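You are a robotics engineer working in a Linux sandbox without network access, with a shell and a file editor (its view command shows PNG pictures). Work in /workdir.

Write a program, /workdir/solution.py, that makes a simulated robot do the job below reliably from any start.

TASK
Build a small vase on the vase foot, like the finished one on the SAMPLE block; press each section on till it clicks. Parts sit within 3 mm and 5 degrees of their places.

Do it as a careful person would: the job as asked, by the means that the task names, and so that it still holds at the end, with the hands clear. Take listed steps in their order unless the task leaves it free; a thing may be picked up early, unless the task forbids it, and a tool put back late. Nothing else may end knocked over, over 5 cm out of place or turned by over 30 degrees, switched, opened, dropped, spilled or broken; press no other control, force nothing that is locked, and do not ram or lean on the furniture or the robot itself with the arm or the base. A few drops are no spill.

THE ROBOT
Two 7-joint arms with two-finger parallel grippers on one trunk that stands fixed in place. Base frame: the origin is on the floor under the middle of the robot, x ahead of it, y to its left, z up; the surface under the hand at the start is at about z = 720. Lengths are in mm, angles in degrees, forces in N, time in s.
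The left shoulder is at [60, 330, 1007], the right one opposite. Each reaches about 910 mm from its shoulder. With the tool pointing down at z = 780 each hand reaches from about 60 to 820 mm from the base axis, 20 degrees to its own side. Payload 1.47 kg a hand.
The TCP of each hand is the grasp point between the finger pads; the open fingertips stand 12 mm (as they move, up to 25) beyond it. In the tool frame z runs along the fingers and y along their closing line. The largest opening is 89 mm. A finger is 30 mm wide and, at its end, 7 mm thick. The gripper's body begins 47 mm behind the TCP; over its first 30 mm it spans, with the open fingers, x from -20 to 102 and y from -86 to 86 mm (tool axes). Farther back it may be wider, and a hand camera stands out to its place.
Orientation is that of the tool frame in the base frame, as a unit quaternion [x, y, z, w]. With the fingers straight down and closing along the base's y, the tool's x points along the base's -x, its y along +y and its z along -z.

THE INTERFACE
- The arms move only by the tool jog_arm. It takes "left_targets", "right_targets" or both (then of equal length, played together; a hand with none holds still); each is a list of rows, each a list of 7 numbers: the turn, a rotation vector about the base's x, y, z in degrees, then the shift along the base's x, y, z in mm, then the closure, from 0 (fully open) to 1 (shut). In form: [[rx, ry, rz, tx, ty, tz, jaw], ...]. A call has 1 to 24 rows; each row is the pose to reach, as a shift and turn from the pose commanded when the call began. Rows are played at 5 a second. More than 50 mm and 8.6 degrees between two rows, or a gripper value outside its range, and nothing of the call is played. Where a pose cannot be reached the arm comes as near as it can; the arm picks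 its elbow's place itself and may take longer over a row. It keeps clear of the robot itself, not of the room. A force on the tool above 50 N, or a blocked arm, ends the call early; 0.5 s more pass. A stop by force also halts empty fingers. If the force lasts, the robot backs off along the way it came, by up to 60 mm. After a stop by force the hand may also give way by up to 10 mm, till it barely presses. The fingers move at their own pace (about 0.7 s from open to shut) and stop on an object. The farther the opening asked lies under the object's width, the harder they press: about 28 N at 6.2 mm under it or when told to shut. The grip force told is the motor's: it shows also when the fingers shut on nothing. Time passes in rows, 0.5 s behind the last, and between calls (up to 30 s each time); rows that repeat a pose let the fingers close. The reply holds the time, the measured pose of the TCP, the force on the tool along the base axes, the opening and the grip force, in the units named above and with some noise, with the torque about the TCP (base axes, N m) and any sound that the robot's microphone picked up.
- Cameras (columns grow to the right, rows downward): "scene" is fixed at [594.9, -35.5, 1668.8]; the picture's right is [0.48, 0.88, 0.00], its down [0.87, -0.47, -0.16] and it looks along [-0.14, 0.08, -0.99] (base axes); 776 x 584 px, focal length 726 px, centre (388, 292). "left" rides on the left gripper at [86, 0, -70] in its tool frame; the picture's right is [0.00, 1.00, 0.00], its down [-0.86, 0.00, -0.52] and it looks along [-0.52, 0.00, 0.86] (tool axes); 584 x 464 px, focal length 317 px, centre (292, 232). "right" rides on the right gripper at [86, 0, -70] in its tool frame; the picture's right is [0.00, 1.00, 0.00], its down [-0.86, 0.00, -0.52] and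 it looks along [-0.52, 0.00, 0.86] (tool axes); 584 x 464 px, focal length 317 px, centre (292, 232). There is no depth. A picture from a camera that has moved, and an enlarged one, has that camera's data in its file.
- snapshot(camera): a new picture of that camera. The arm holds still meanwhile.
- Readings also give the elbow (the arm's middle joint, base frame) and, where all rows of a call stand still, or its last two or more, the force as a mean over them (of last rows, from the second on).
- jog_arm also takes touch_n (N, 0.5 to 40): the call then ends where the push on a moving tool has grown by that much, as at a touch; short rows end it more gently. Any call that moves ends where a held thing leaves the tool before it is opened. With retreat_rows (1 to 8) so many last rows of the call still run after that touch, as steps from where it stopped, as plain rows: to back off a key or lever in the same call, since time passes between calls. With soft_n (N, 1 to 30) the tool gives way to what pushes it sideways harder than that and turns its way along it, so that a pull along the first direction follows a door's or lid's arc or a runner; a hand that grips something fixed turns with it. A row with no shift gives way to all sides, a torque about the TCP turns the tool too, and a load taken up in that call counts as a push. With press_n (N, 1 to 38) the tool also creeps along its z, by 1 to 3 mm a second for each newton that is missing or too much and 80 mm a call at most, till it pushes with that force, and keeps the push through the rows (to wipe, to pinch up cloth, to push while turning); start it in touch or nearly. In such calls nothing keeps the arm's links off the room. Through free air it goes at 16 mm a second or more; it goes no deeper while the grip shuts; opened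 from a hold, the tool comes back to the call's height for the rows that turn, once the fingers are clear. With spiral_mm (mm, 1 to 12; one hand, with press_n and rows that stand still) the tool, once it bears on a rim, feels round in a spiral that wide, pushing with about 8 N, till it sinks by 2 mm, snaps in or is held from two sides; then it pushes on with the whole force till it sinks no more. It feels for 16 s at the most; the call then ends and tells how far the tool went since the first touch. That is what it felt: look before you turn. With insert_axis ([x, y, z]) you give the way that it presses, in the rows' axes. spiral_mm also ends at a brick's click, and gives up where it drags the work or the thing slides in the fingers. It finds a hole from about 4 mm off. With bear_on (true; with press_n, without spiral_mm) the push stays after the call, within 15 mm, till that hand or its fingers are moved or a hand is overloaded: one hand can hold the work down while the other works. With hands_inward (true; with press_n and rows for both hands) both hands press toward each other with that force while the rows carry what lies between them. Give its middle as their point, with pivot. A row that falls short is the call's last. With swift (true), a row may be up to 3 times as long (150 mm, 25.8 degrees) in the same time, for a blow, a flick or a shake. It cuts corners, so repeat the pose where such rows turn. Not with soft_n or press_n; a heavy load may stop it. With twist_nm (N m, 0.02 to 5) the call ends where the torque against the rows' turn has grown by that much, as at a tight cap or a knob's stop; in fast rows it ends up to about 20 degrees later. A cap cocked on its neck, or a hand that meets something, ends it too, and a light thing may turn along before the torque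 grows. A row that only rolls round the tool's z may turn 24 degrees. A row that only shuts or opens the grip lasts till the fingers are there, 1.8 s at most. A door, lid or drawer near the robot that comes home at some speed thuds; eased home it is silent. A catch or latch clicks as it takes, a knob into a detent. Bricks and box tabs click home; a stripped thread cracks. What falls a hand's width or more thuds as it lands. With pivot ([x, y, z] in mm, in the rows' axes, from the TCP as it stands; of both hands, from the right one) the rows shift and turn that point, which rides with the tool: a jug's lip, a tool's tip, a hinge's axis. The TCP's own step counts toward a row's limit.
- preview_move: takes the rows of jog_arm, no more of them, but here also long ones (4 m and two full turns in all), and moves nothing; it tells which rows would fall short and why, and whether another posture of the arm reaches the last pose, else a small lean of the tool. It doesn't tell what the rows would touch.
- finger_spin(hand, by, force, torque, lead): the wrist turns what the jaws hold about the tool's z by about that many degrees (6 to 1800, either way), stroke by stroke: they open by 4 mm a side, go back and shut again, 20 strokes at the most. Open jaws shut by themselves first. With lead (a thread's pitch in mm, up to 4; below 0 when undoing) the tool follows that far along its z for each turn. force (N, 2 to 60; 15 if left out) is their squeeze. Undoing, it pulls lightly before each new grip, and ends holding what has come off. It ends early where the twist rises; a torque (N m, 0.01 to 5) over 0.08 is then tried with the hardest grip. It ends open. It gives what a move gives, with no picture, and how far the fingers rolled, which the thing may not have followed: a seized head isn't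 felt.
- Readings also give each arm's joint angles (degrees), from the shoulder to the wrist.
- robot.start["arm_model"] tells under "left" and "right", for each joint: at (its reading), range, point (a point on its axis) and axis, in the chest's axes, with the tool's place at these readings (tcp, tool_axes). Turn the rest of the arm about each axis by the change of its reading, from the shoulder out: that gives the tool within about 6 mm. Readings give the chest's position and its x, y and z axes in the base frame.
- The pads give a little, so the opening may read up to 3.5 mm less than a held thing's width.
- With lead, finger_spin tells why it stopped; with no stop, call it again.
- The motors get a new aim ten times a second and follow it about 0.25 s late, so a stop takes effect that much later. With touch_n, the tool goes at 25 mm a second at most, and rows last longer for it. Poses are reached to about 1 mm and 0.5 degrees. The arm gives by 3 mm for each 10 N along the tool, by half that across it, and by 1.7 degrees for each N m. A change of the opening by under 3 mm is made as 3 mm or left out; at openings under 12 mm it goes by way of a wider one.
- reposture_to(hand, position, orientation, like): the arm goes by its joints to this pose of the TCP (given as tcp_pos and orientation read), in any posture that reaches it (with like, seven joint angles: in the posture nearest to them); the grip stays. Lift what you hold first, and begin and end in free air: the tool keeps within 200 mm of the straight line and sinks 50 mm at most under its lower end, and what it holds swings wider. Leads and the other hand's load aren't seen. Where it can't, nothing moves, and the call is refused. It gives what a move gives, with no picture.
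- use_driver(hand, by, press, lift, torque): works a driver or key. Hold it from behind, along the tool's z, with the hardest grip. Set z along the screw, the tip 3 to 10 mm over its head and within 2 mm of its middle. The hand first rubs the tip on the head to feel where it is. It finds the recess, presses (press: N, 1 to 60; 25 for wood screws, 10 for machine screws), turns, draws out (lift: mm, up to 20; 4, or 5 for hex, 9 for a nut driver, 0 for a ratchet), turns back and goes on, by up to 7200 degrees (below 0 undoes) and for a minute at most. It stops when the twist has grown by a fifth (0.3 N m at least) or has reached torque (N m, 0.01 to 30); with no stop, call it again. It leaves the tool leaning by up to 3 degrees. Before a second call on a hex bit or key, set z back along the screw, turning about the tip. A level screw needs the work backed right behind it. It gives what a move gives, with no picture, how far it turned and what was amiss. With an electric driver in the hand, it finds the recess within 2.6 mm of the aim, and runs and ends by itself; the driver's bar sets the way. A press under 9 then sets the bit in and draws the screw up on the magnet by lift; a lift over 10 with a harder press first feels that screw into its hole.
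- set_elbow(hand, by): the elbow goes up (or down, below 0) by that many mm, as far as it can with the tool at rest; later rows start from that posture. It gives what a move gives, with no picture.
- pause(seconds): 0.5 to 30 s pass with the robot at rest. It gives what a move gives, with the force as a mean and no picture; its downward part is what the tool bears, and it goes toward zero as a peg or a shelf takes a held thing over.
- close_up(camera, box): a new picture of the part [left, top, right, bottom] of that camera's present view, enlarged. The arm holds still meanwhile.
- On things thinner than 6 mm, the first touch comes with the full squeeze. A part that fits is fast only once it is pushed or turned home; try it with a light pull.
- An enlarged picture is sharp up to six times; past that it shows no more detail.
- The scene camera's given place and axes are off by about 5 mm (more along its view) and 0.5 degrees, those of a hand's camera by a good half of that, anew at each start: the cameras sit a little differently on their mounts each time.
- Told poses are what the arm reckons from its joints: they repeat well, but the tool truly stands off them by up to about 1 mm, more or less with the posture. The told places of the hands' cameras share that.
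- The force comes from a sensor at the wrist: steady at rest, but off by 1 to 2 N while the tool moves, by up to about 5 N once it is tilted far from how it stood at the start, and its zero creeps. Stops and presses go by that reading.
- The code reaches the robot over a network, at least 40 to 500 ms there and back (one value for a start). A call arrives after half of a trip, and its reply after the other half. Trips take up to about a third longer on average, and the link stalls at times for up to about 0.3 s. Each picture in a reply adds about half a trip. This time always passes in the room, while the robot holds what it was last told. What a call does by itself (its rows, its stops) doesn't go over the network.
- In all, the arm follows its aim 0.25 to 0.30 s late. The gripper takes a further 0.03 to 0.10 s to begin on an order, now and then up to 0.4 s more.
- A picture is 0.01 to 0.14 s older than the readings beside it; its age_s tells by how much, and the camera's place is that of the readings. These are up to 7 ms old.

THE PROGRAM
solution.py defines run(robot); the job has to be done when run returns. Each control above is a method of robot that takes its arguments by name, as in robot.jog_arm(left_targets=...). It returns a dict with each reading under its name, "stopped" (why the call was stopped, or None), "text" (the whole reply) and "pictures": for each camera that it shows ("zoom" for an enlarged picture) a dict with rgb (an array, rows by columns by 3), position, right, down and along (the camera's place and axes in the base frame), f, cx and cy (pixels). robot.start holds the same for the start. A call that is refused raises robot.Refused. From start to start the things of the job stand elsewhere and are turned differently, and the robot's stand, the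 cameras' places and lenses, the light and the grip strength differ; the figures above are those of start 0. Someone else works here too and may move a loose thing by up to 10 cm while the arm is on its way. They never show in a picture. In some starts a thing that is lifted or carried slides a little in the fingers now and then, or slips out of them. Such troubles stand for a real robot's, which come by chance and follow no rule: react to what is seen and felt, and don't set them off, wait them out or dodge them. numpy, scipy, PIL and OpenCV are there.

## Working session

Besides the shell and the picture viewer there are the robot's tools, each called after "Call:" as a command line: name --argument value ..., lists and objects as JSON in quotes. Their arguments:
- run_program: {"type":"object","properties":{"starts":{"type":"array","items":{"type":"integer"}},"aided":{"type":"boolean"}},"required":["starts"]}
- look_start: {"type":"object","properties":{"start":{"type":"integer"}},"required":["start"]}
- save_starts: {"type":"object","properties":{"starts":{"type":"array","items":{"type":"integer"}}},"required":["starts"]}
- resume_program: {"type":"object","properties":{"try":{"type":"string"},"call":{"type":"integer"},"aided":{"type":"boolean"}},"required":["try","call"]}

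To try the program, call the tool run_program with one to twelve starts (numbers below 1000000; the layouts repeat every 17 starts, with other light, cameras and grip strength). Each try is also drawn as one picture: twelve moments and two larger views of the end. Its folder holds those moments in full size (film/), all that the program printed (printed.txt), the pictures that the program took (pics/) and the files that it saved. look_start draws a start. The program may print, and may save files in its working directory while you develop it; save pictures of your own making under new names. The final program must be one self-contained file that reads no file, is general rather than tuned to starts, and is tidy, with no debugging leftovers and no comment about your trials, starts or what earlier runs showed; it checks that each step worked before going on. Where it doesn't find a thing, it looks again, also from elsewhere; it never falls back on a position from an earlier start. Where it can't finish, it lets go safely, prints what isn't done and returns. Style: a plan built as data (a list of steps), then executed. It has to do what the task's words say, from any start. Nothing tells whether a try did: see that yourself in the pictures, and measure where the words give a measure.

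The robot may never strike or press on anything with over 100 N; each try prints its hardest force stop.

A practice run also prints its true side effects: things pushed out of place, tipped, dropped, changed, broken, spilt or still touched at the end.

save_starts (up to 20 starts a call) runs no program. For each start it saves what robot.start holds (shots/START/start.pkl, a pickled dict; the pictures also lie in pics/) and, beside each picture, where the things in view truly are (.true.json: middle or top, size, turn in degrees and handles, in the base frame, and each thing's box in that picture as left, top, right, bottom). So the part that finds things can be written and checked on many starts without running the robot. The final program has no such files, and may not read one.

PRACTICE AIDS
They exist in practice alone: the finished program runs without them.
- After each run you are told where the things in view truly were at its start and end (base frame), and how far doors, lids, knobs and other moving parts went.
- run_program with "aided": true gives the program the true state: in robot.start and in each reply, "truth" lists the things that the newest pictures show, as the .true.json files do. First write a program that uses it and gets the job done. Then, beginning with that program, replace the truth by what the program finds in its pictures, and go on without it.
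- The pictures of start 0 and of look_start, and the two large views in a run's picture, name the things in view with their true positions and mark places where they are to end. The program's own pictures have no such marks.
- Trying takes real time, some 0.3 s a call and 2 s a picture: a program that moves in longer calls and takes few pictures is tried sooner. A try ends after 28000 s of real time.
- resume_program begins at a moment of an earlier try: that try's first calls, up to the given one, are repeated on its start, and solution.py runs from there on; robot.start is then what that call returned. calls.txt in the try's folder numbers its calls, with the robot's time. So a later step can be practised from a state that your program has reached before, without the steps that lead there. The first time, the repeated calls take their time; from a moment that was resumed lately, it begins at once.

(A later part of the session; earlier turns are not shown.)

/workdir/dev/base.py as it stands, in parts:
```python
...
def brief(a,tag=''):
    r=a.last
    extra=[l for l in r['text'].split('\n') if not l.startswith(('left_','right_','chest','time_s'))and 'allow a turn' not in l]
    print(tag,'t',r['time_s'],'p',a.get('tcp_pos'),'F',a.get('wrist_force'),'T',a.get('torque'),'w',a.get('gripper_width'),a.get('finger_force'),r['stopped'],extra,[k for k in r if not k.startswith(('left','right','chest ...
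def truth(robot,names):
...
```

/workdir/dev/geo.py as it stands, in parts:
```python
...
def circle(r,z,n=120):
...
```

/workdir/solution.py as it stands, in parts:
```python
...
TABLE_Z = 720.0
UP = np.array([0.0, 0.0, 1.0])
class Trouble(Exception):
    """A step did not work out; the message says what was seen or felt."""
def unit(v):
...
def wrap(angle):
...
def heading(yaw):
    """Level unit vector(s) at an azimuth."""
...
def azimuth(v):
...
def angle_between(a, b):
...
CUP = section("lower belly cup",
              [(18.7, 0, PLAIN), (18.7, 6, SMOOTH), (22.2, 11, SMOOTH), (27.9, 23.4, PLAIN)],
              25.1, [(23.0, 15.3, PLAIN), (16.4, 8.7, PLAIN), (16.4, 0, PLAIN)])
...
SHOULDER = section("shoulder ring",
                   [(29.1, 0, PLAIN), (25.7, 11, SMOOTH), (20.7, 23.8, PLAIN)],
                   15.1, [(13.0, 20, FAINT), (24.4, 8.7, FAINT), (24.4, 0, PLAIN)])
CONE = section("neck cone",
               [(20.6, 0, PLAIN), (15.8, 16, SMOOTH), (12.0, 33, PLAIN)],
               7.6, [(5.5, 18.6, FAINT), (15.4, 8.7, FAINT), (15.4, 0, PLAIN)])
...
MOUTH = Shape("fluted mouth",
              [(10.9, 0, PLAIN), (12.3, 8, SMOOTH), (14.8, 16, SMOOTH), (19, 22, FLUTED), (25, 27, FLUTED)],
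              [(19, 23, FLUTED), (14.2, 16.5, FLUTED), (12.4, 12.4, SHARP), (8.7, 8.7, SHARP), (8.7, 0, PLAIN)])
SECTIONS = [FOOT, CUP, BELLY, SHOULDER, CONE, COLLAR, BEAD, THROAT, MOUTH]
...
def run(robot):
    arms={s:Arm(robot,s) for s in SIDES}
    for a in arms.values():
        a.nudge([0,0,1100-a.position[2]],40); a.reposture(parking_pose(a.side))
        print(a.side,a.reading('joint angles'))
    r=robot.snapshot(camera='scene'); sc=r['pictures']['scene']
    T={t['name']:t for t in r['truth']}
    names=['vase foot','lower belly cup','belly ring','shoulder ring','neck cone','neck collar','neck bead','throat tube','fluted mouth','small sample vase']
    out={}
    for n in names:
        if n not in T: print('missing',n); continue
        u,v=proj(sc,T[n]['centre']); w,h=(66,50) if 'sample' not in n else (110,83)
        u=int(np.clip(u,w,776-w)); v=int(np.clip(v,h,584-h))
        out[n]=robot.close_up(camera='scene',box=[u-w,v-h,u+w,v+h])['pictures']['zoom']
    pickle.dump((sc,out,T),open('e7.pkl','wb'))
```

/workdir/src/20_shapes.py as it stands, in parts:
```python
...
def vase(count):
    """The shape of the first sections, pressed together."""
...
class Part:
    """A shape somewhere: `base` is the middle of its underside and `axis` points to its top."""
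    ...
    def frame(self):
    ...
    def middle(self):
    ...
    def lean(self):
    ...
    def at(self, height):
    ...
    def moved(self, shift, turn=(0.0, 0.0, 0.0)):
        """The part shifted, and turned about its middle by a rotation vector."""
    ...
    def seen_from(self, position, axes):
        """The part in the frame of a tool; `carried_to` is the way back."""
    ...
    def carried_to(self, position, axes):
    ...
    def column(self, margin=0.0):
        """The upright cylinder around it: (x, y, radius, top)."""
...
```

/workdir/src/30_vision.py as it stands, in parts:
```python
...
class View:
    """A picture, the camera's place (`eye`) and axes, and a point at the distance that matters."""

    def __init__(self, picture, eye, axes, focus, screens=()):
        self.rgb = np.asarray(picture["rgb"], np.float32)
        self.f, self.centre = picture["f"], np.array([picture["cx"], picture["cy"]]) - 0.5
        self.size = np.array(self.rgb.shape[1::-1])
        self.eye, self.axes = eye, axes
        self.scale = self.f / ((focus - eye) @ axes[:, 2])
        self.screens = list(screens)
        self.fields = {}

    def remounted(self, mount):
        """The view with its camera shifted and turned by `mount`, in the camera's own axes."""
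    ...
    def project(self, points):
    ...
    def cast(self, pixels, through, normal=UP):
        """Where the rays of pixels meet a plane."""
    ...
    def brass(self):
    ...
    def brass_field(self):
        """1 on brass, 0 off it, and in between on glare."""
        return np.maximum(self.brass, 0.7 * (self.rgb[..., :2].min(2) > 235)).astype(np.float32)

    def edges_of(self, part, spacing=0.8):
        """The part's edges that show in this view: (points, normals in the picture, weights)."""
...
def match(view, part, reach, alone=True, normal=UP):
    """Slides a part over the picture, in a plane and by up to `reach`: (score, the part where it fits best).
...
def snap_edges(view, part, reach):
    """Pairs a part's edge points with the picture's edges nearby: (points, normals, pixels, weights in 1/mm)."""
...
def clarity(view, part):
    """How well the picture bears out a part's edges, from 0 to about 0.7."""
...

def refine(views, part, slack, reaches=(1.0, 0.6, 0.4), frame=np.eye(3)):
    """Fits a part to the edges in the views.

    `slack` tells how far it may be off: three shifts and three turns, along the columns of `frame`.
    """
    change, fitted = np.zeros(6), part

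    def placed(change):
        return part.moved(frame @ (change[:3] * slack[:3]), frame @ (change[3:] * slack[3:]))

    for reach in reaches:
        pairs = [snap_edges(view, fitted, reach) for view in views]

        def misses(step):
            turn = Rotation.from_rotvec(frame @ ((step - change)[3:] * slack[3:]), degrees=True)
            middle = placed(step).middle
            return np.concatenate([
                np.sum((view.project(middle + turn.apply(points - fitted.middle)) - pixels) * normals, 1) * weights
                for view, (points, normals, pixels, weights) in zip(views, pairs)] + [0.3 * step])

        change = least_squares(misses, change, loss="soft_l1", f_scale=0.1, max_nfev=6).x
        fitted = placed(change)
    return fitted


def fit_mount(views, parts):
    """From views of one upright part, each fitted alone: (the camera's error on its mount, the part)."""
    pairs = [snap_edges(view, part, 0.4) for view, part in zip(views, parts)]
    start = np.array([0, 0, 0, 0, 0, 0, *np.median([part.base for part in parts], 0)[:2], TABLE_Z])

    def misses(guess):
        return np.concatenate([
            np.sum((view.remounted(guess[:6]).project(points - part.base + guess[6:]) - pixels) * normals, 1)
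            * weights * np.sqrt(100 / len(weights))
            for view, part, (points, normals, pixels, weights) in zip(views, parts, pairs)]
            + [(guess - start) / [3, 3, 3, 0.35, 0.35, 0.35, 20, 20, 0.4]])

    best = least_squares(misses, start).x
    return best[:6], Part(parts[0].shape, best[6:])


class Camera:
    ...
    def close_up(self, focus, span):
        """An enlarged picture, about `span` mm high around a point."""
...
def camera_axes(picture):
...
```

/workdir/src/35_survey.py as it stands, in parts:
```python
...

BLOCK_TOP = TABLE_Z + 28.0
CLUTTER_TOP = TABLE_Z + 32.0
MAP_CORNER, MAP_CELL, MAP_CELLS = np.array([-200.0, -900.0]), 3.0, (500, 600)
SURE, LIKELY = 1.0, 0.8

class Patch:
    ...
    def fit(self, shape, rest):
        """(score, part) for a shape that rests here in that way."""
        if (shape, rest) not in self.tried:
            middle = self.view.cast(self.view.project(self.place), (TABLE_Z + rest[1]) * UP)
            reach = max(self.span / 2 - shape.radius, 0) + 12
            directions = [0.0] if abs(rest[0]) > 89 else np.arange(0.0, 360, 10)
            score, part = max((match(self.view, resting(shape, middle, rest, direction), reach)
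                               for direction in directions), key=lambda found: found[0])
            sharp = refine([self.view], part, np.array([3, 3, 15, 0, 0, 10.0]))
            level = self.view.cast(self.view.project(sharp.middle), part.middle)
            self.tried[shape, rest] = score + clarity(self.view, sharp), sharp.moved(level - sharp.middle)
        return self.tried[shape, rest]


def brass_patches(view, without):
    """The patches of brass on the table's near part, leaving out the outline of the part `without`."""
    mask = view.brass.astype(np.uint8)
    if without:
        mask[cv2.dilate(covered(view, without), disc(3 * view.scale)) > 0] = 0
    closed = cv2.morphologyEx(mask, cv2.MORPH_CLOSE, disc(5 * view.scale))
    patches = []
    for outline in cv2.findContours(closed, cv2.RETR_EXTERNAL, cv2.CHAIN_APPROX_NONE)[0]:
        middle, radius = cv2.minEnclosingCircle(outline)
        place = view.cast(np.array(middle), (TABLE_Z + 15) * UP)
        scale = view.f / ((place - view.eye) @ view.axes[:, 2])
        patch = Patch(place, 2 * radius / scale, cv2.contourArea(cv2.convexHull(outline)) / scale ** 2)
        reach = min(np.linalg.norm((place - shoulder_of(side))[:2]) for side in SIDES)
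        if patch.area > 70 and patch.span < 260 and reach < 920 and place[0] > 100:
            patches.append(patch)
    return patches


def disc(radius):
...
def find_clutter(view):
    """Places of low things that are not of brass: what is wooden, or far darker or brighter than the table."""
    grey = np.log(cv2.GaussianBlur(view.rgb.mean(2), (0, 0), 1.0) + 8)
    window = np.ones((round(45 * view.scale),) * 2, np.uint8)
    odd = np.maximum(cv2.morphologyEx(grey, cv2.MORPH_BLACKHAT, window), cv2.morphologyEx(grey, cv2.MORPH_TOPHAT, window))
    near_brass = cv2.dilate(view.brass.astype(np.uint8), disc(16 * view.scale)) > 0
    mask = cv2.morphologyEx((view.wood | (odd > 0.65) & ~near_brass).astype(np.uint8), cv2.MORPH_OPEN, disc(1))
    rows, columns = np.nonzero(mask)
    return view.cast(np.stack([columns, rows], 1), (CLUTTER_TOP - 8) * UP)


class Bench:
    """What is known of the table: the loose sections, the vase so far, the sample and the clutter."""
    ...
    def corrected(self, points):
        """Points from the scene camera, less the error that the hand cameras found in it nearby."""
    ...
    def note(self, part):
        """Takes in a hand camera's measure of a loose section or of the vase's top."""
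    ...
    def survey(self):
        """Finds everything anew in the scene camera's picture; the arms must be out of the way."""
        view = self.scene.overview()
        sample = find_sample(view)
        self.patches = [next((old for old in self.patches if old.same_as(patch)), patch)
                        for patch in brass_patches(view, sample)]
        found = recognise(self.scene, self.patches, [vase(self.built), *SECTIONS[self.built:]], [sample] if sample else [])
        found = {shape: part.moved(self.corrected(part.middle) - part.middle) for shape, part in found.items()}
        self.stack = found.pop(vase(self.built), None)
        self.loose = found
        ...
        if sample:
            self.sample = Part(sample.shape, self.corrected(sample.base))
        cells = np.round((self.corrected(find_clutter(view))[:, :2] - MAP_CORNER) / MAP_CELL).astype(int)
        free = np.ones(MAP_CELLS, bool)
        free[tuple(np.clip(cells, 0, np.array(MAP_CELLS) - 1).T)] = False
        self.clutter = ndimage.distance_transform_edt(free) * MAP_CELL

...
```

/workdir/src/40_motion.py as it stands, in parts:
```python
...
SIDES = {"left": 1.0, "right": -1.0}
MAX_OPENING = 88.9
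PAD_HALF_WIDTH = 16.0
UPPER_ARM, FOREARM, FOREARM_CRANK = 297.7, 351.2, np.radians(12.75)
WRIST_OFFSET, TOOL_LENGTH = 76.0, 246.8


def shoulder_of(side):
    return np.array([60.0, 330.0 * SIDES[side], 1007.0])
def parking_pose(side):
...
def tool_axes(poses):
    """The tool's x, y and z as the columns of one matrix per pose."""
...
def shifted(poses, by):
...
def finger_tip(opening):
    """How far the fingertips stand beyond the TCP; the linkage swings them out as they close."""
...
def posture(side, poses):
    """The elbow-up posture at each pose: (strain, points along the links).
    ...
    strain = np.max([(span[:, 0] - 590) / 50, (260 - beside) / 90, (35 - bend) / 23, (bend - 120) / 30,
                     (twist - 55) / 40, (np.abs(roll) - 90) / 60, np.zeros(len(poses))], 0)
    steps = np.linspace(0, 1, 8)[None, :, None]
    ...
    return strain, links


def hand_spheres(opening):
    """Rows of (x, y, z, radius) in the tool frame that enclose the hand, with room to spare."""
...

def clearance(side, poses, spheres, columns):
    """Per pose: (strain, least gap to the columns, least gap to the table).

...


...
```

View /workdir/v/a.png

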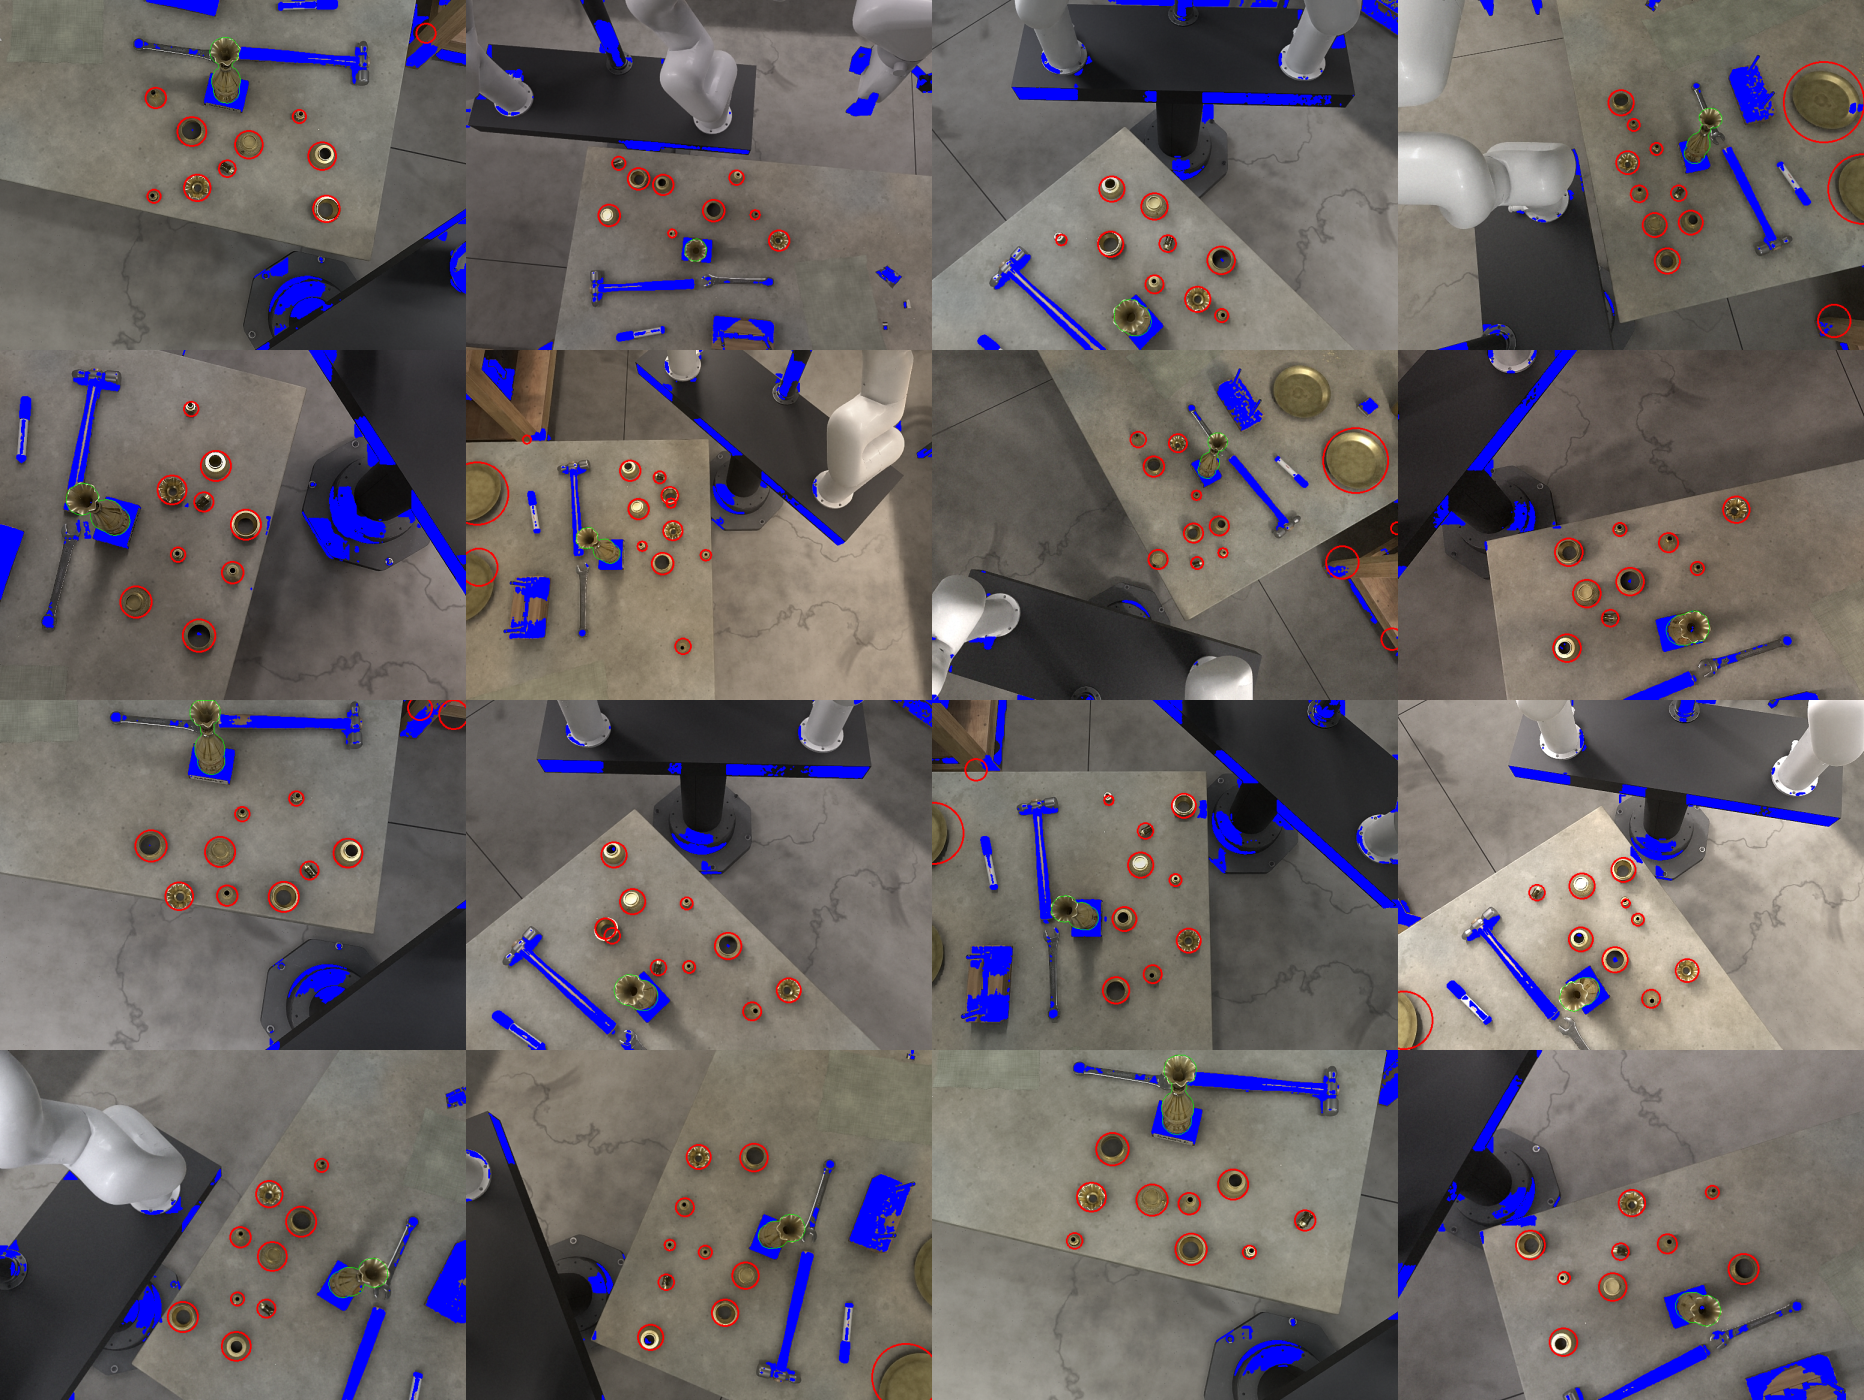

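```bash
cd /workdir && python3 - <<'EOF'
s=open('src/30_vision.py').read()
a=s.index('def refine('); b=s.index('def fit_mount')
s=s[:a]+'''def refine(views, parts, slack, reaches=(1.0, 0.6, 0.4), frame=np.eye(3)):
    """Fits one part to the edges in all views, given where it roughly shows in each.

    `slack` tells how far the first of these may be off: three shifts and three turns, along the columns of `frame`.
    """
    start, change = parts[0], np.zeros(6)

    def placed(change):
        return start.moved(frame @ (change * slack)[:3], frame @ (change * slack)[3:])

    def misses(change):
        fitted, rows = placed(change), [0.3 * change]
        for view, part, (points, normals, pixels, weights) in zip(views, parts, pairs):
            points = points - part.middle
            points = fitted.middle + points + np.cross(np.cross(part.axis, fitted.axis), points)
            rows.append(np.sum((view.project(points) - pixels) * normals, 1) * weights)
        return np.concatenate(rows)

    for reach in reaches:
        pairs = [snap_edges(view, part, reach) for view, part in zip(views, parts)]
        change = least_squares(misses, change, loss="soft_l1", f_scale=0.1, max_nfev=10).x
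        parts = [placed(change)] * len(views)
    return parts[0]


def fit_mount(views, parts, height):
    """From views of one upright part at that height, each fitted alone: (the camera's error on its mount, the part)."""
    pairs = [snap_edges(view, part, 0.4) for view, part in zip(views, parts)]
    start = np.array([0, 0, 0, 0, 0, 0, *np.median([part.base for part in parts], 0)[:2], height])
'''+s[s.index('\n    def misses(guess)'):]
s=s.replace('''        self.screens = list(screens)
''','''        self.screens = []
''').replace("focus, screens=()):","focus):")
s=s.replace('''        """1 on brass, 0 off it, and in between on glare."""
        return np.maximum(self.brass, 0.7 * (self.rgb[..., :2].min(2) > 235)).astype(np.float32)
''','''        """1 on brass, 0 off it, and in between on glare next to it."""
        glare = (self.rgb[..., :2].min(2) > 235) & (ndimage.maximum_filter(self.brass, round(16 * self.scale)) > 0)
        return np.maximum(self.brass, 0.7 * glare).astype(np.float32)
''')
open('src/30_vision.py','w').write(s)

s=open('src/35_survey.py').read()
s=s.replace("refine([self.view], part,","refine([self.view], [part],").replace("mask = view.brass.astype(np.uint8)\n    if without","mask = (view.brass_field > 0).astype(np.uint8)\n    if without")
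s=s.replace("if patch.area > 70 and patch.span < 260 and","if 70 < patch.area < 14000 and patch.span < 260 and")
s=s.replace("near_brass = cv2.dilate(view.brass.astype(np.uint8), disc(16 * view.scale)) > 0","near_brass = cv2.dilate(view.brass_field, disc(24 * view.scale)) > 0")
s=s.replace("(view.wood | (odd > 0.65) & ~near_brass)","(view.wood & (grey > grey.mean() - 1) | (odd > 0.65) & ~near_brass)")
s=s.replace('''BLOCK_TOP = TABLE_Z + 28.0
CLUTTER_TOP = TABLE_Z + 32.0
MAP_CORNER, MAP_CELL, MAP_CELLS = np.array([-200.0, -900.0]), 3.0, (500, 600)
''','''BLOCK_TOP = TABLE_Z + 28.0
''')
s=s.replace('''        cells = np.round((self.corrected(find_clutter(view))[:, :2] - MAP_CORNER) / MAP_CELL).astype(int)
        free = np.ones(MAP_CELLS, bool)
        free[tuple(np.clip(cells, 0, np.array(MAP_CELLS) - 1).T)] = False
''','''        free = np.ones(MAP_CELLS, bool)
        free[map_cells(self.corrected(find_clutter(view)))] = False
''')
open('src/35_survey.py','w').write(s)

s=open('src/40_motion.py').read()
s=s.replace("(twist - 55) / 40, (np.abs(roll) - 90) / 60","(twist - 55) / 85, (np.abs(roll) - 80) / 125")
s=s.replace('''WRIST_OFFSET, TOOL_LENGTH = 76.0, 246.8
''','''WRIST_OFFSET, TOOL_LENGTH = 76.0, 246.8
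CLUTTER_TOP, TRAVEL_HEIGHT = TABLE_Z + 32.0, 52.0
MAP_CORNER, MAP_CELL, MAP_CELLS = np.array([-200.0, -900.0]), 3.0, (500, 600)
''')
a=s.index('def clearance(')
s=s[:a]+'''def map_cells(points):
    cells = np.clip(np.round((points[..., :2] - MAP_CORNER) / MAP_CELL), 0, np.array(MAP_CELLS) - 1).astype(int)
    return cells[..., 0], cells[..., 1]


@dataclass
class Obstacles:
    """Upright columns as rows of (x, y, radius, top), and a map of the distance to low clutter."""
    columns: np.ndarray
    clutter: np.ndarray

    def check(self, side, poses, spheres):
        """Per pose of a hand made of these spheres: (strain, least gap to anything, height over the table).

        The clutter is known less surely than the columns, so it narrows a gap but never shuts it.
        """
        strain, links = posture(side, poses)
        centres = poses[:, None, :3] + np.einsum("nij,kj->nki", tool_axes(poses), spheres[:, :3])
        centres = np.concatenate([centres, links], 1)
        radii = np.concatenate([spheres[:, 3], np.full(links.shape[1], 70.0)])

        def gap_to(aside, top):
            above = centres[..., 2] - top
            apart = np.where((aside > 0) & (above > 0), np.hypot(aside, above), np.maximum(aside, above))
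            return (apart - radii).min(1)

        gap = np.clip(gap_to(self.clutter[map_cells(centres)], CLUTTER_TOP), 0.5, 60)
        for x, y, radius, top in self.columns:
            gap = np.minimum(gap, gap_to(np.hypot(centres[..., 0] - x, centres[..., 1] - y) - radius, top))
        return strain, gap, (centres[..., 2] - radii).min(1) - TABLE_Z

    def cost(self, side, poses, spheres):
        """How awkward each pose is; infinite where it is out of reach or runs into something."""
        strain, gap, height = self.check(side, poses, spheres)
        cost = 3 * strain ** 2 + strain + (np.clip(25 - gap, 0, 25) / 12) ** 2
        return np.where((strain < 1) & (gap > 0) & (height > -2), cost, np.inf)


def between(start, goal, step, turn):
    """Poses from after `start` to `goal`, no more than `step` and `turn` apart."""
    change = goal - start
    count = max(np.linalg.norm(change[:3]) / step, np.linalg.norm(change[3:]) / turn, 1)
    return start + change * np.linspace(0, 1, int(np.ceil(count)) + 1)[1:, None]


def way_points(side, start, goal, count, rng):
    """Poses scattered about the arc around the shoulder from start to goal, and above and behind both ends."""
    shoulder, ends = shoulder_of(side), np.array([start, goal])
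    bearings = azimuth(ends[:, :3] - shoulder)
    polar = np.column_stack([np.linalg.norm((ends[:, :3] - shoulder)[:, :2], axis=1), bearings, ends[:, 2],
                             ends[:, 3] - bearings, ends[:, 4]])
    share = np.clip(rng.uniform(-0.25, 1.25, (count, 1)), 0, 1)
    share = np.where(rng.random((count, 1)) < 0.3, rng.random((count, 5)), share)
    wild = rng.random((count, 1)) ** 2
    points = polar[0] + share * (polar[1] - polar[0])
    points += wild * rng.normal([-70, 0, 0, 0, 0], [110, 12, 0, 50, 20], (count, 5))
    low = rng.random(count) < 0.6
    points[:, 2] = np.minimum(np.where(low, points[:, 2], ends[:, 2].min()) + rng.exponential(np.where(low, 25, 120)), 1100)
    points[:, 0] = np.minimum(points[:, 0], polar[:, 0].max() + 40)
    places = shoulder[:2] + points[:, :1] * heading(points[:, 1])[:, :2]
    near_ends = [shifted(end, way * length) for end in ends for way in (UP, -tool_axes(end)[:, 2])
                 for length in (15, 30, 60, 100, 160, 230)]
    return np.vstack([near_ends, np.column_stack([places, points[:, 2], points[:, 3] + points[:, 1], points[:, 4]])])


def find_route(side, start, goal, spheres, obstacles, laden, rng):
    """The cheapest chain of straight moves from start to goal that is in reach and clear, or None.

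    A laden hand stays low where it can.
    """
    ends = np.array([start, goal])
    end_strain, end_gap, end_height = obstacles.check(side, ends, spheres)

    def clear(poses):
        strain, gap, height = obstacles.check(side, poses, spheres)
        from_ends = np.linalg.norm(poses[:, None] - ends, axis=2)
        return ((strain <= max(1.0, end_strain.max() + 0.05))
                & (gap >= np.minimum(15.0, (end_gap - 1.5 + 0.1 * from_ends).min(1)))
                & (height >= np.minimum(TRAVEL_HEIGHT - 4, (end_height - 2.5 + 0.25 * from_ends).min(1))))

    if clear(between(start, goal, 8, 4)).all():
        return goal[None]
    for count in (200, 600):
        nodes = way_points(side, start, goal, 2 * count, rng)
        nodes = np.concatenate([ends, nodes[clear(nodes)][:count]])
        cost = np.linalg.norm(nodes[:, None] - nodes, axis=2)
        cost = 25 + cost * (1 + laden * np.maximum(nodes[:, None, 2] + nodes[:, 2] - 2 * ends[:, 2].min(), 0) / 200)
        cost += np.maximum(cost - 350, 0)
        checked = set()
        for _ in range(600):
            distance, previous = dijkstra(cost, indices=0, return_predecessors=True)
            if not np.isfinite(distance[1]):
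                break
            chain = [1]
            while chain[-1] != 0:
                chain.append(previous[chain[-1]])
            legs = [leg for leg in zip(chain[1:], chain) if leg not in checked]
            if not legs:
                return nodes[chain[-2::-1]]
            for a, b in legs:
                checked.add((a, b))
                if not clear(between(nodes[a], nodes[b], 12, 5)).all():
                    cost[a, b] = cost[b, a] = np.inf
    return None


'''
open('src/40_motion.py','w').write(s)
import os; os.rename('src/40_motion.py','src/25_motion.py')
EOF
cat > src/50_arm.py <<'EOF'
# ---------------------------------------------------------------------------
# One arm with its hand and camera
# ---------------------------------------------------------------------------

@dataclass
class Fingers:
    """The two fingers, as something that hides things from the hand's camera."""
    position: np.ndarray
    axes: np.ndarray
    opening: float

    def hides(self, points, eye):
        rays = points[:, None] + unit(eye - points)[:, None] * np.arange(0.5, 90, 1.0)[:, None]
        x, y, z = np.moveaxis((rays - self.position) @ self.axes, -1, 0)
        back, aside = finger_tip(self.opening) - z, np.abs(y) - self.opening / 2
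        return ((np.abs(x) < PAD_HALF_WIDTH + 1) & (back > -1) & (aside > -0.6) & (aside < 8.5 + 0.35 * back)).any(1)


class HandCamera(Camera):
    """A hand's camera; its place is reckoned from the hand's, with the error of its mount once that is measured."""

    def __init__(self, arm):
        super().__init__(arm.robot, arm.side)
        self.arm = arm
        self.place = (np.array(self.lens["position"]) - arm.position) @ arm.axes
        self.axes = arm.axes.T @ camera_axes(self.lens)
        self.mount, self.calibrated = np.zeros(6), False

    def view_from(self, picture, position, axes, focus):
        view = View(picture, position + axes @ self.place, axes @ self.axes, focus).remounted(self.mount)
        view.screens.append(Fingers(position, axes, self.arm.opening))
        if self.arm.held:
            view.screens.append(self.arm.held.carried_to(position, axes))
        return view

    def view_of(self, picture, focus):
        return self.view_from(picture, self.arm.position, camera_axes(picture) @ self.axes.T, focus)

    def foreseen(self, focus):
        return self.view_from(self.lens, self.arm.position, self.arm.axes, focus)


class Arm:
    def __init__(self, robot, side):
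        self.robot, self.side = robot, side
        self.reply = robot.start
        self.asked_opening = MAX_OPENING
        self.yaw = 0.0
        self.held = None
        self.clicks = 0
        self.parked = False
        self.camera = HandCamera(self)

    def reading(self, name):
        return np.array(self.reply[f"{self.side}_{name}"], float)

    @property
    def position(self):
        return self.reading("tcp_pos")

    @property
    def axes(self):
        return Rotation.from_quat(self.reading("orientation")).as_matrix()

    @property
    def opening(self):
        return float(self.reading("gripper_width"))

    @property
    def force(self):
        return self.reading("wrist_force")

    @property
    def pose(self):
        axes = self.axes
        yaw = self.yaw + wrap(azimuth(axes[:, 1]) + 90 - self.yaw)
        return np.array([*self.position, yaw, np.degrees(np.arctan2(axes[2, 0], -axes[2, 2]))])

    @property
    def load(self):
        """The held part, in the base frame."""
        return self.held.carried_to(self.position, self.axes)

    def take(self, reply):
        self.reply = reply
        self.yaw = self.pose[3]
        self.clicks += any(sound in str(reply.get("heard")) for sound in ("snap", "click"))

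    def jog(self, rows, **options):
        """Plays rows of (turn, shift); tells whether they ran to their end."""
        jaw = float(np.clip(1 - self.asked_opening / MAX_OPENING, 0, 1))
        targets = [[*map(float, row), jaw] for row in rows]
        self.parked = False
        self.take(self.robot.jog_arm(**{f"{self.side}_targets": targets}, **options))
        return not self.reply["stopped"] and "out of reach" not in self.reply["text"]

    def move(self, waypoints, step=40.0, **options):
        """Goes through the waypoints in straight lines; tells whether it got there."""
        corners = [self.pose, *np.reshape(waypoints, (-1, 5))]
        poses = np.concatenate([between(a, b, step, 7.0) for a, b in zip(corners, corners[1:])] + [corners[-1][None]])
        for first in range(0, len(poses), 22):
            part = poses[first:first + 22]
            turns = Rotation.from_matrix(tool_axes(part) @ self.axes.T).as_rotvec(degrees=True)
            if not self.jog(np.hstack([turns, part[:, :3] - self.position]), **options):
                return False
        return True

    def nudge(self, shift, step=20.0, **options):
        """Shifts the hand's aim without turning it, which also works while it bears on something."""
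        count = int(np.clip(np.ceil(np.linalg.norm(shift) / step), 1, 22))
        return self.jog([[0, 0, 0, *(np.array(shift) * min(k / count, 1))] for k in range(1, count + 3)], **options)

    def set_opening(self, opening):
        self.asked_opening = min(opening, MAX_OPENING)
        self.jog([[0] * 6] * 3)

    def reposture(self, pose):
        """Goes by the joints to a pose high above the table, elbow up and wrist unwound."""
        outward = azimuth(pose[:3] - shoulder_of(self.side)) * -SIDES[self.side]
        self.yaw = pose[3]
        self.take(self.robot.reposture_to(
            hand=self.side, position=pose[:3].tolist(), like=[float(outward), -20, 0, 118, 0, 85, 0],
            orientation=Rotation.from_matrix(tool_axes(pose)).as_quat().tolist()))


EOF
cat > src/60_grips.py <<'EOF'
# ---------------------------------------------------------------------------
# Grips, and the choice among them
# ---------------------------------------------------------------------------

SPIGOT, GIRTH, ENDS = "spigot", "girth", "ends"


def is_upright(part):
    return part.lean < 10


def direction_of(part):
    """The azimuth that the top of a lying part points to; 0 for one that stands on either end."""
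    return 0.0 if abs(part.axis[2]) > 0.98 else azimuth(part.axis)


def grip_width(shape, style):
    return {SPIGOT: 2 * shape.spigot, GIRTH: 2 * shape.radius, ENDS: shape.height}[style]


def spare_opening(part, style):
    """The fingers come down close beside an upright spigot, so that they meet its seat."""
    return 3.2 if style == SPIGOT and is_upright(part) else 12.0


def grip_poses(part, style, yaws, tilts):
    """The hand's poses for a style of grip."""
    poses = np.column_stack([np.zeros((len(yaws), 3)), yaws, tilts])
    axes, shape = tool_axes(poses), part.shape
    tip = finger_tip(grip_width(shape, style))
    if style == SPIGOT:
        up = part.axis @ axes
        slant = np.degrees(np.arctan2(up[:, 0], -up[:, 2]))
        inset = np.interp(slant, [5, 10, 20, 30, 45, 80], [PAD_HALF_WIDTH, 9, 5, 3, 0, -9])
        point = part.at(shape.seat + (0.0 if is_upright(part) else 0.7))
        in_tool = [-PAD_HALF_WIDTH, 0, tip] + inset[:, None] * np.cross(up, [0, 1, 0])
    else:
        point = part.middle if style == ENDS else part.at(shape.outer[shape.outer[:, 0].argmax(), 1])
        sine, cosine = np.abs(np.sin(np.radians(tilts))) + 1e-6, np.cos(np.radians(tilts))
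        room = point[2] - part.skin()[:, 2].min() - (5 if is_upright(part) else 1.8)
        aside = np.clip((8 * cosine + PAD_HALF_WIDTH * sine - room) / sine, 0, 9)
        depth = np.minimum((room - (PAD_HALF_WIDTH - aside) * sine) / cosine, 15)
        in_tool = np.column_stack([-np.sign(tilts) * aside, 0 * depth, tip - depth])
    return shifted(poses, point - np.einsum("nij,nj->ni", axes, in_tool))


def holding_poses(held, place, yaws, elevation=90.0):
    """The hand's poses that bring the base of a held part to a place, its axis at that elevation."""
    tilt = np.degrees(np.arctan2(held.axis[0], -held.axis[2])) + elevation - 90
    poses = np.column_stack([np.zeros((len(yaws), 3)), yaws, np.full(len(yaws), tilt)])
    return shifted(poses, place - tool_axes(poses) @ held.base)


def load_spheres(held):
    """Rows of (x, y, z, radius) that enclose a held part."""
    skin = held.skin().reshape(len(held.shape.outer), -1, 3)[[0, -4, -1]].reshape(-1, 3)
    return np.column_stack([skin[::2], np.ones(len(skin[::2]))])


def yaws_about(side, place):
    return azimuth(place - shoulder_of(side)) + np.arange(-165.0, 181, 15)


@dataclass
class Grip:
    """A way to take a part as it was seen."""
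    side: str
    style: str
    part: Part
    pose: np.ndarray
    cost: float

    @property
    def width(self):
        return grip_width(self.part.shape, self.style)

    @property
    def opening(self):
        return self.width + spare_opening(self.part, self.style)

    @property
    def held(self):
        return self.part.seen_from(self.pose[:3], tool_axes(self.pose))

    def pose_for(self, part):
        """The pose for the same grip on the part as it is seen now."""
        yaw = self.pose[3] + wrap(direction_of(part) - direction_of(self.part))
        return grip_poses(part, self.style, np.array([yaw]), self.pose[4:])[0]


def possible_grips(side, part, style, obstacles):
    """The grips of a style that this hand can reach, the best one for each lean of the fingers."""
    outward = azimuth(part.middle - shoulder_of(side))
    if abs(part.axis[2]) > 0.98:
        yaws = yaws_about(side, part.middle)
        tilts = [0.0, 12, 20, 28, 36, 44] if part.shape is not MOUTH else [12.0, 20, 28, 36, 44]
    else:
        turns = np.array({SPIGOT: [0], GIRTH: [0, 180], ENDS: [-90, 90]}[style])
        yaws = outward + wrap(direction_of(part) + turns - outward)
        tilts = [90 - part.lean] if style == SPIGOT else [-25.0, -12, 0, 12, 24, 36, 48]
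    spheres = hand_spheres(grip_width(part.shape, style) + spare_opening(part, style))
    grips = []
    for tilt in tilts:
        poses = grip_poses(part, style, yaws, np.full(len(yaws), tilt))
        costs = np.maximum(*(obstacles.cost(side, shifted(poses, UP * rise), spheres) for rise in (0, TRAVEL_HEIGHT)))
        costs += abs(tilt) / 15 + np.abs(yaws - outward) / 200
        if np.isfinite(costs.min()):
            grips.append(Grip(side, style, part, poses[costs.argmin()], costs.min()))
    return grips


def mounting_style(shape):
    return GIRTH if shape is MOUTH else SPIGOT


def best_yaw(side, held, width, place, obstacles, elevation=90.0):
    """(cost, yaw) for the hand that lowers a held part to a place."""
    yaws = yaws_about(side, place)
    poses = holding_poses(held, place, yaws, elevation)
    costs = np.maximum(*(obstacles.cost(side, shifted(poses, UP * rise), hand_spheres(width + 8)) for rise in (0, 35)))
    costs += np.abs(yaws - azimuth(place - shoulder_of(side))) / 200
    return costs.min(), yaws[costs.argmin()]


EOF
cat > src/70_skills.py <<'EOF'
# ---------------------------------------------------------------------------
# The work
# ---------------------------------------------------------------------------

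CLEAR_ENOUGH = 0.25
MOST_PRESS = 36.0

# (yaw from straight out, tilt, camera's angle off the vertical, distance)
CALIBRATION_VIEWS = [(0, 0, 25, 200), (-90, 0, 10, 190), (-90, 0, 38, 140), (-40, 28, 0, 190), (0, 28, 12, 135),
                     (40, 28, -8, 160), (90, 0, 38, 140), (90, 0, 10, 190)]


class Builder:
    def __init__(self, robot):
        self.robot = robot
        self.arms = {side: Arm(robot, side) for side in SIDES}
        self.bench = Bench(robot)
        self.rng = np.random.default_rng(0)
        self.working = None

    # --- getting about ---

    def travel(self, arm, goal):
        """Takes the hand, and what it holds, to a pose through free air."""
        spheres = hand_spheres(arm.opening)
        if arm.held:
            spheres = np.vstack([spheres, load_spheres(arm.held)])
        obstacles = self.bench.obstacles(arm.held and arm.held.shape)
        route = find_route(arm.side, arm.pose, goal, spheres, obstacles, bool(arm.held), self.rng)
        if route is None:
            raise Trouble(f"the {arm.side} hand has no clear way")
        self.go(arm, route, 25.0 if arm.held else 40.0)

    def go(self, arm, waypoints, step=20.0, **options):
        if not arm.move(waypoints, step, **options):
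            raise Trouble(f"the {arm.side} hand stopped short: {arm.reply['stopped'] or 'out of reach'}")

    def settle(self, arm, pose, within=0.3):
        """Goes to a pose close by, and corrects what the joints' friction leaves."""
        for _ in range(4):
            self.go(arm, pose, 8.0)
            if np.linalg.norm((arm.position - pose[:3])[:2]) < within:
                break

    def park(self, arm):
        if arm.parked:
            return
        if self.bench.clutter is None:
            arm.nudge(UP * max(1100 - arm.position[2], 0), 40.0)
        else:
            self.travel(arm, parking_pose(arm.side))
        if self.bench.clutter is None or np.abs(arm.reading("joint angles")[[2, 4, 6]]).max() > 25:
            arm.reposture(parking_pose(arm.side))
        arm.parked = True

    # --- looking ---

    def look_over(self, *wanted):
        """Surveys the bench with both hands out of the way."""
        for arm in self.arms.values():
            self.park(arm)
        self.bench.survey()
        log("survey", {s.name: (p.middle.round(), p.lean.round()) for s, p in self.bench.loose.items()},
            self.bench.stack and self.bench.stack.base)
        if not self.bench.stack or any(shape not in self.bench.loose for shape in wanted):
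            raise Trouble("not everything is in sight")

    def sight(self, arm, part, reach):
        """Finds a part in a close-up of the hand's camera, within `reach` of where it should be: (view, part)."""
        view = arm.camera.close_up(part.middle, 2.6 * part.shape.radius + 2 * reach + 12)
        alone = reach > 10 and part.base[2] < TABLE_Z + 20
        turns = [0] if abs(part.axis[2]) > 0.98 else [-8, -4, 0, 4, 8]
        found = max((match(view, part.moved(0, UP * turn), reach, alone) for turn in turns), key=lambda fit: fit[0])[1]
        sharp = refine([view], [found], np.array([3, 3, 3, 0, 0, 5.0]))
        log("sight", part.shape.name, sharp.base, sharp.base - part.base, clarity(view, sharp), view=view, part=sharp)
        if clarity(view, sharp) < CLEAR_ENOUGH:
            raise Trouble(f"the {part.shape.name} is not where it was")
        return view, sharp

    def level(self, view, part, height):
        """The part, moved along the line of sight until its middle is at that height."""
        return part.moved(view.cast(view.project(part.middle), height * UP) - part.middle)

    def viewpoint(self, arm, near, part):
        """A pose beside `near` from which the camera sees a part whole and from well above."""
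        ways = heading(near[3] + np.arange(0.0, 360, 45))
        poses = np.array([shifted(near, way * aside + UP * rise) for way in [0 * UP, *ways]
                          for aside in (35, 60) for rise in (15, 45)])
        spheres = hand_spheres(arm.opening)
        if arm.held:
            spheres = np.vstack([spheres, load_spheres(arm.held)])
        obstacles = self.bench.obstacles(arm.held and arm.held.shape)
        poses[:, 2] += np.maximum(TRAVEL_HEIGHT - obstacles.check(arm.side, poses, spheres)[2], 0)
        costs = obstacles.cost(arm.side, poses, spheres)
        for k in np.nonzero(np.isfinite(costs))[0]:
            view = arm.camera.view_from(arm.camera.lens, poses[k, :3], tool_axes(poses[k]), part.middle)
            around = part.top + (part.shape.radius + 8) * heading(np.arange(0.0, 360, 15))
            shown = (np.abs(view.project(around) - view.size / 2) < view.size / 2).all(1)
            for screen in view.screens:
                shown &= ~screen.hides(around, view.eye)
            costs[k] += 12 * (1 - shown.mean()) + angle_between(unit(view.eye - part.top), UP) / 12
        if not np.isfinite(costs.min()):
            raise Trouble(f"the {arm.side} camera cannot get a view of the {part.shape.name}")
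        return poses[costs.argmin()]

    def approach(self, arm, part, pose_over):
        """Brings the hand to `pose_over(part)`, measuring the part on the way and from there."""
        self.travel(arm, self.viewpoint(arm, pose_over(part), part))
        if arm.held:
            self.check_load(arm)
        first_view, first = self.sight(arm, part, 14)
        part = self.level(first_view, first, part.middle[2])
        self.bench.note(part)
        self.travel(arm, pose_over(part))
        if arm.held:
            self.check_load(arm)
        view, second = self.sight(arm, part, 3)
        slack = np.array([2, 2, 2, *[0.0 if abs(part.axis[2]) > 0.98 else 3.0] * 2, 3])
        part = refine([first_view, view], [first, second], slack, (0.4, 0.4))
        log("both", part.base, part.axis, clarity(first_view, part), clarity(view, part), truth=part.shape.name)
        if min(clarity(first_view, part), clarity(view, part)) < 0.8 * CLEAR_ENOUGH:
            raise Trouble(f"the {part.shape.name} has moved")
        return part

    def calibrate(self, arm):
        """Measures how the hand's camera sits on its mount, by looking at one upright part from several sides."""
        def poses_around(part):
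            yaw, tilt, slant, distance = np.array(CALIBRATION_VIEWS, float).T
            yaw += azimuth(part.base - shoulder_of(arm.side))
            eyes = part.top + distance[:, None] * (heading(yaw) * np.sin(np.radians(slant))[:, None]
                                                   + UP * np.cos(np.radians(slant))[:, None])
            poses = np.column_stack([eyes, yaw, tilt])
            poses = shifted(poses, -tool_axes(poses) @ arm.camera.place)
            strain, gap, height = self.bench.obstacles().check(arm.side, poses, hand_spheres(arm.opening))
            return poses[(strain < 0.85) & (gap > 8) & (height > 35)]

        arm.set_opening(MAX_OPENING)
        upright = [part for part in [*self.bench.loose.values(), self.bench.top] if is_upright(part)]
        part = max(upright, key=lambda part: len(poses_around(part)) + (part.shape in (CUP, SHOULDER, CONE)) * 1.5
                   + self.rng.random())
        height, views, fits = part.base[2], [], []
        for k in range(len(CALIBRATION_VIEWS)):
            poses = poses_around(part)
            if k >= len(poses):
                break
            self.travel(arm, poses[k])
            view, fit = self.sight(arm, part, 9 if views else 26)
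            part = part if views else self.level(view, fit, part.middle[2])
            views.append(view)
            fits.append(fit)
        if len(views) < 3:
            raise Trouble(f"the {arm.side} camera has too few views of the {part.shape.name}")
        mount, part = fit_mount(views, fits, height)
        misses = [np.linalg.norm(view.remounted(mount).project(part.top) - view.project(fit.top)) / view.scale
                  for view, fit in zip(views, fits)]
        log("mount", mount, part.base, np.array(misses), truth=part.shape.name)
        if max(misses) > 1.5:
            raise Trouble(f"the {part.shape.name} has moved")
        arm.camera.mount, arm.camera.calibrated = mount, True
        self.bench.note(part)

    def check_load(self, arm):
        """Looks at the held part and takes note of how it lies between the fingers."""
        load = arm.load
        view = arm.camera.close_up(load.middle, 2.6 * load.shape.radius + 30)
        view.screens.pop()
        found = match(view, load, 3, False, unit(view.eye - load.middle))[1]
        found = refine([view], [found], np.array([1, 0.5, 1, 1, 2, 0]), frame=arm.axes)
        held = found.seen_from(arm.position, arm.axes)
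        log("load", held.base - arm.held.base, held.axis - arm.held.axis, clarity(view, load), clarity(view, found),
            arm.opening, view=view, part=found)

    # --- handling ---

    def pick(self, grip):
        """Takes a part off the table and lifts it."""
        arm, shape = self.arms[grip.side], grip.part.shape
        arm.set_opening(max(grip.opening, 50))

        def pose_over(part):
            return shifted(grip.pose_for(part), UP * (part.column()[3] - self.lowest_point(grip, part) + 14))

        part = self.approach(arm, grip.part, pose_over)
        self.grasp(arm, grip, part)
        self.go(arm, shifted(arm.pose, UP * TRAVEL_HEIGHT), 15.0)

    def lowest_point(self, grip, part):
        pose = grip.pose_for(part)
        x, _, z = tool_axes(pose)[2]
        return pose[2] + z * finger_tip(grip.width) - abs(x) * PAD_HALF_WIDTH

    def grasp(self, arm, grip, part):
        """Lowers the open fingers around a part from just above it, and closes them."""
        pose, shape = grip.pose_for(part), part.shape
        arm.asked_opening = grip.opening
        above = part.column()[3] - self.lowest_point(grip, part) + 3
        self.settle(arm, shifted(pose, UP * above))
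        if grip.style == SPIGOT and is_upright(part):
            self.go(arm, shifted(pose, UP * 3), 2.0, touch_n=4)
            arm.nudge(pose[:3] - arm.position - UP * 4, 0.5, touch_n=2.5)
            log("seat", arm.position - pose[:3], arm.force, arm.reply["stopped"])
            if not arm.reply["stopped"] or abs(arm.position[2] - pose[2]) > 3:
                raise Trouble(f"the fingers did not meet the seat of the {shape.name}")
        else:
            self.go(arm, pose, 2.5, touch_n=4)
        arm.set_opening(0)
        log("grip", arm.opening, grip.width, arm.position - pose[:3], arm.force, arm.reading("finger_force"))
        if not -2.5 < arm.opening - grip.width < (4 if shape is MOUTH else 1.5):
            raise Trouble(f"the fingers did not close on the {shape.name} as they should")
        held = part.seen_from(arm.position, arm.axes)
        arm.held = held.moved([0, -held.middle[1], 0])
        self.working = arm

    def choose_mount(self, part):
        """The best grip with which one hand can take a part and set it on the vase, or None."""
        obstacles = self.bench.obstacles(part.shape)
        place = self.bench.top.at(self.bench.top.shape.seat)
        options = []
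        for side, arm in self.arms.items():
            for grip in possible_grips(side, part, mounting_style(part.shape), obstacles):
                cost = grip.cost + best_yaw(side, grip.held, grip.width, place, obstacles)[0]
                options.append((cost + 1.5 * (not arm.camera.calibrated), grip))
        cost, grip = min(options, key=lambda option: option[0], default=(np.inf, None))
        log("choose", cost, grip and (grip.side, grip.pose))
        return grip if np.isfinite(cost) else None

    def put_on(self, shape):
        """Sets a section on the spigot of the one before it."""
        while True:
            self.look_over(shape)
            grip = self.choose_mount(self.bench.loose[shape])
            if grip is None:
                raise Trouble("no grip")
            arm = self.arms[grip.side]
            if arm.camera.calibrated:
                break
            self.calibrate(arm)
        self.pick(grip)
        top = self.bench.top
        yaw = best_yaw(arm.side, arm.held, grip.width, top.at(top.shape.seat), self.bench.obstacles(shape))[1]

        def pose_over(top, rise=12.0):
            return holding_poses(arm.held, top.top + UP * rise, [yaw])[0]

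        top = self.approach(arm, top, pose_over)
        self.settle(arm, pose_over(top, 5))
        self.settle(arm, pose_over(top, 2))
        log("over", arm.position - pose_over(top, 2)[:3], arm.force)
        self.unloaded = arm.force
        arm.nudge(-UP * 11.5, 0.55, touch_n=3.5)
        depth = top.top[2] - arm.load.base[2]
        log("entered", depth, arm.position - pose_over(top, 2)[:3], arm.force - self.unloaded, arm.reply["stopped"], arm.reply.get("heard"))
        if depth < 4.5:
            raise Trouble(f"the {shape.name} did not slide onto the {top.shape.name}")
        self.bench.built += 1
        self.bench.stack = Part(vase(self.bench.built), self.bench.stack.base)
        del self.bench.loose[shape]

    def press_home(self, shape):
        """Presses the uppermost section down until it clicks, and lets go."""
        arm = self.working
        start, clicks, aim = arm.position, arm.clicks, np.zeros(3)
        for _ in range(16):
            push = arm.force - self.unloaded
            log("  press", arm.position - start, push, arm.reply.get("heard"), arm.opening)
            if arm.clicks > clicks or push[2] > MOST_PRESS:
                break
            shift = (start - arm.position) * [0.7, 0.7, 0] - 2.2 * UP
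            aim += shift
            arm.nudge(shift, 1.2)
        arm.nudge(-aim + UP * (arm.position[2] - start[2]), 4.0)
        log("eased", arm.position - start, arm.force - self.unloaded)
        arm.set_opening(arm.opening + 9)
        arm.held = None
        self.go(arm, shifted(arm.pose, UP * 25), 8.0)
        self.sight(arm, self.bench.top, 3)
        if arm.clicks == clicks:
            raise Trouble(f"the {shape.name} did not click")


PLAN = [(action, shape) for shape in SECTIONS[1:] for action in (Builder.put_on, Builder.press_home)]


def run(robot):
    builder = Builder(robot)
    for action, shape in PLAN:
        log("=====", action.__name__, shape.name)
        try:
            action(builder, shape)
        except Trouble as trouble:
            print("trouble:", trouble)
            return
    for arm in builder.arms.values():
        builder.park(arm)
EOF
cat > dev/log.py <<'EOF'

# ---- development only ----
import pickle as _pk
from PIL import Image as _Im
np.set_printoptions(precision=2, suppress=True, linewidth=170)
_n = [0]; _R = [None]; _T = {}; _time = [0]
def _overlay(view, part, size=464):
    im = view.rgb.astype(np.uint8).copy()
    uv = view.project(view.edges_of(part, 1.0)[0])
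    for u in uv: cv2.circle(im, tuple(int(x) for x in np.round(u * 16)), 14, (255, 0, 0), -1, cv2.LINE_AA, 4)
    return im
def log(*a, view=None, part=None, truth=None):
    a = [round(float(x), 2) if isinstance(x, (float, np.floating)) else x for x in a]
    if view is not None:
        _n[0] += 1; _Im.fromarray(_overlay(view, part)).save(f'fit{_n[0]:03d}.jpg', quality=88); a.append(f'#{_n[0]}')
        if a[0] == 'load':
            v = copy(view); v.fields = {}; v.rgb = view.rgb.astype(np.uint8)
            _pk.dump(dict(rgb=v.rgb, f=v.f, centre=v.centre, eye=v.eye, axes=v.axes, fingers=vars(v.screens[0]), name=part.shape.name, base=part.base, axis=part.axis, truth=_T.get(part.shape.name)), open(f'load{_n[0]:03d}.pkl', 'wb'))
    if truth and truth in _T: a += ['TRUE', _T[truth]['centre'], _T[truth]['tilt']]
    print(f'[{_time[0]:.0f}s c{_R[0].n}]', *[str(x).replace('array', '').replace('np.float64', '') for x in a], flush=True)
class _Spy:
    def __init__(s, r): s.r = r; s.n = 0; s.start = r.start; s.Refused = r.Refused
    def __getattr__(s, k):
        f = getattr(s.r, k)
        def g(**kw):
            s.n += 1; rep = f(**kw); _time[0] = rep.get('time_s', _time[0])
            for t in rep.get('truth') or []: _T[t['name']] = t
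            if rep.get('heard') or (rep.get('stopped') and 'as much as was asked' not in rep['stopped']): print(f'    !! c{s.n}', k, rep.get('heard'), rep.get('stopped'))
            return rep
        return g
_run = run
def run(robot):
    _R[0] = _Spy(robot); _run(_R[0])
EOF
cat > dev/mk.sh <<'EOF'
cd /workdir && cat src/*.py dev/log.py > solution.py && python3 -c "import ast;ast.parse(open('solution.py').read())" && wc -l solution.py
EOF
sh dev/mk.sh; ls src
```

```text
1442 solution.py
10_head.py
20_shapes.py
25_motion.py
30_vision.py
35_survey.py
50_arm.py
60_grips.py
70_skills.py
```

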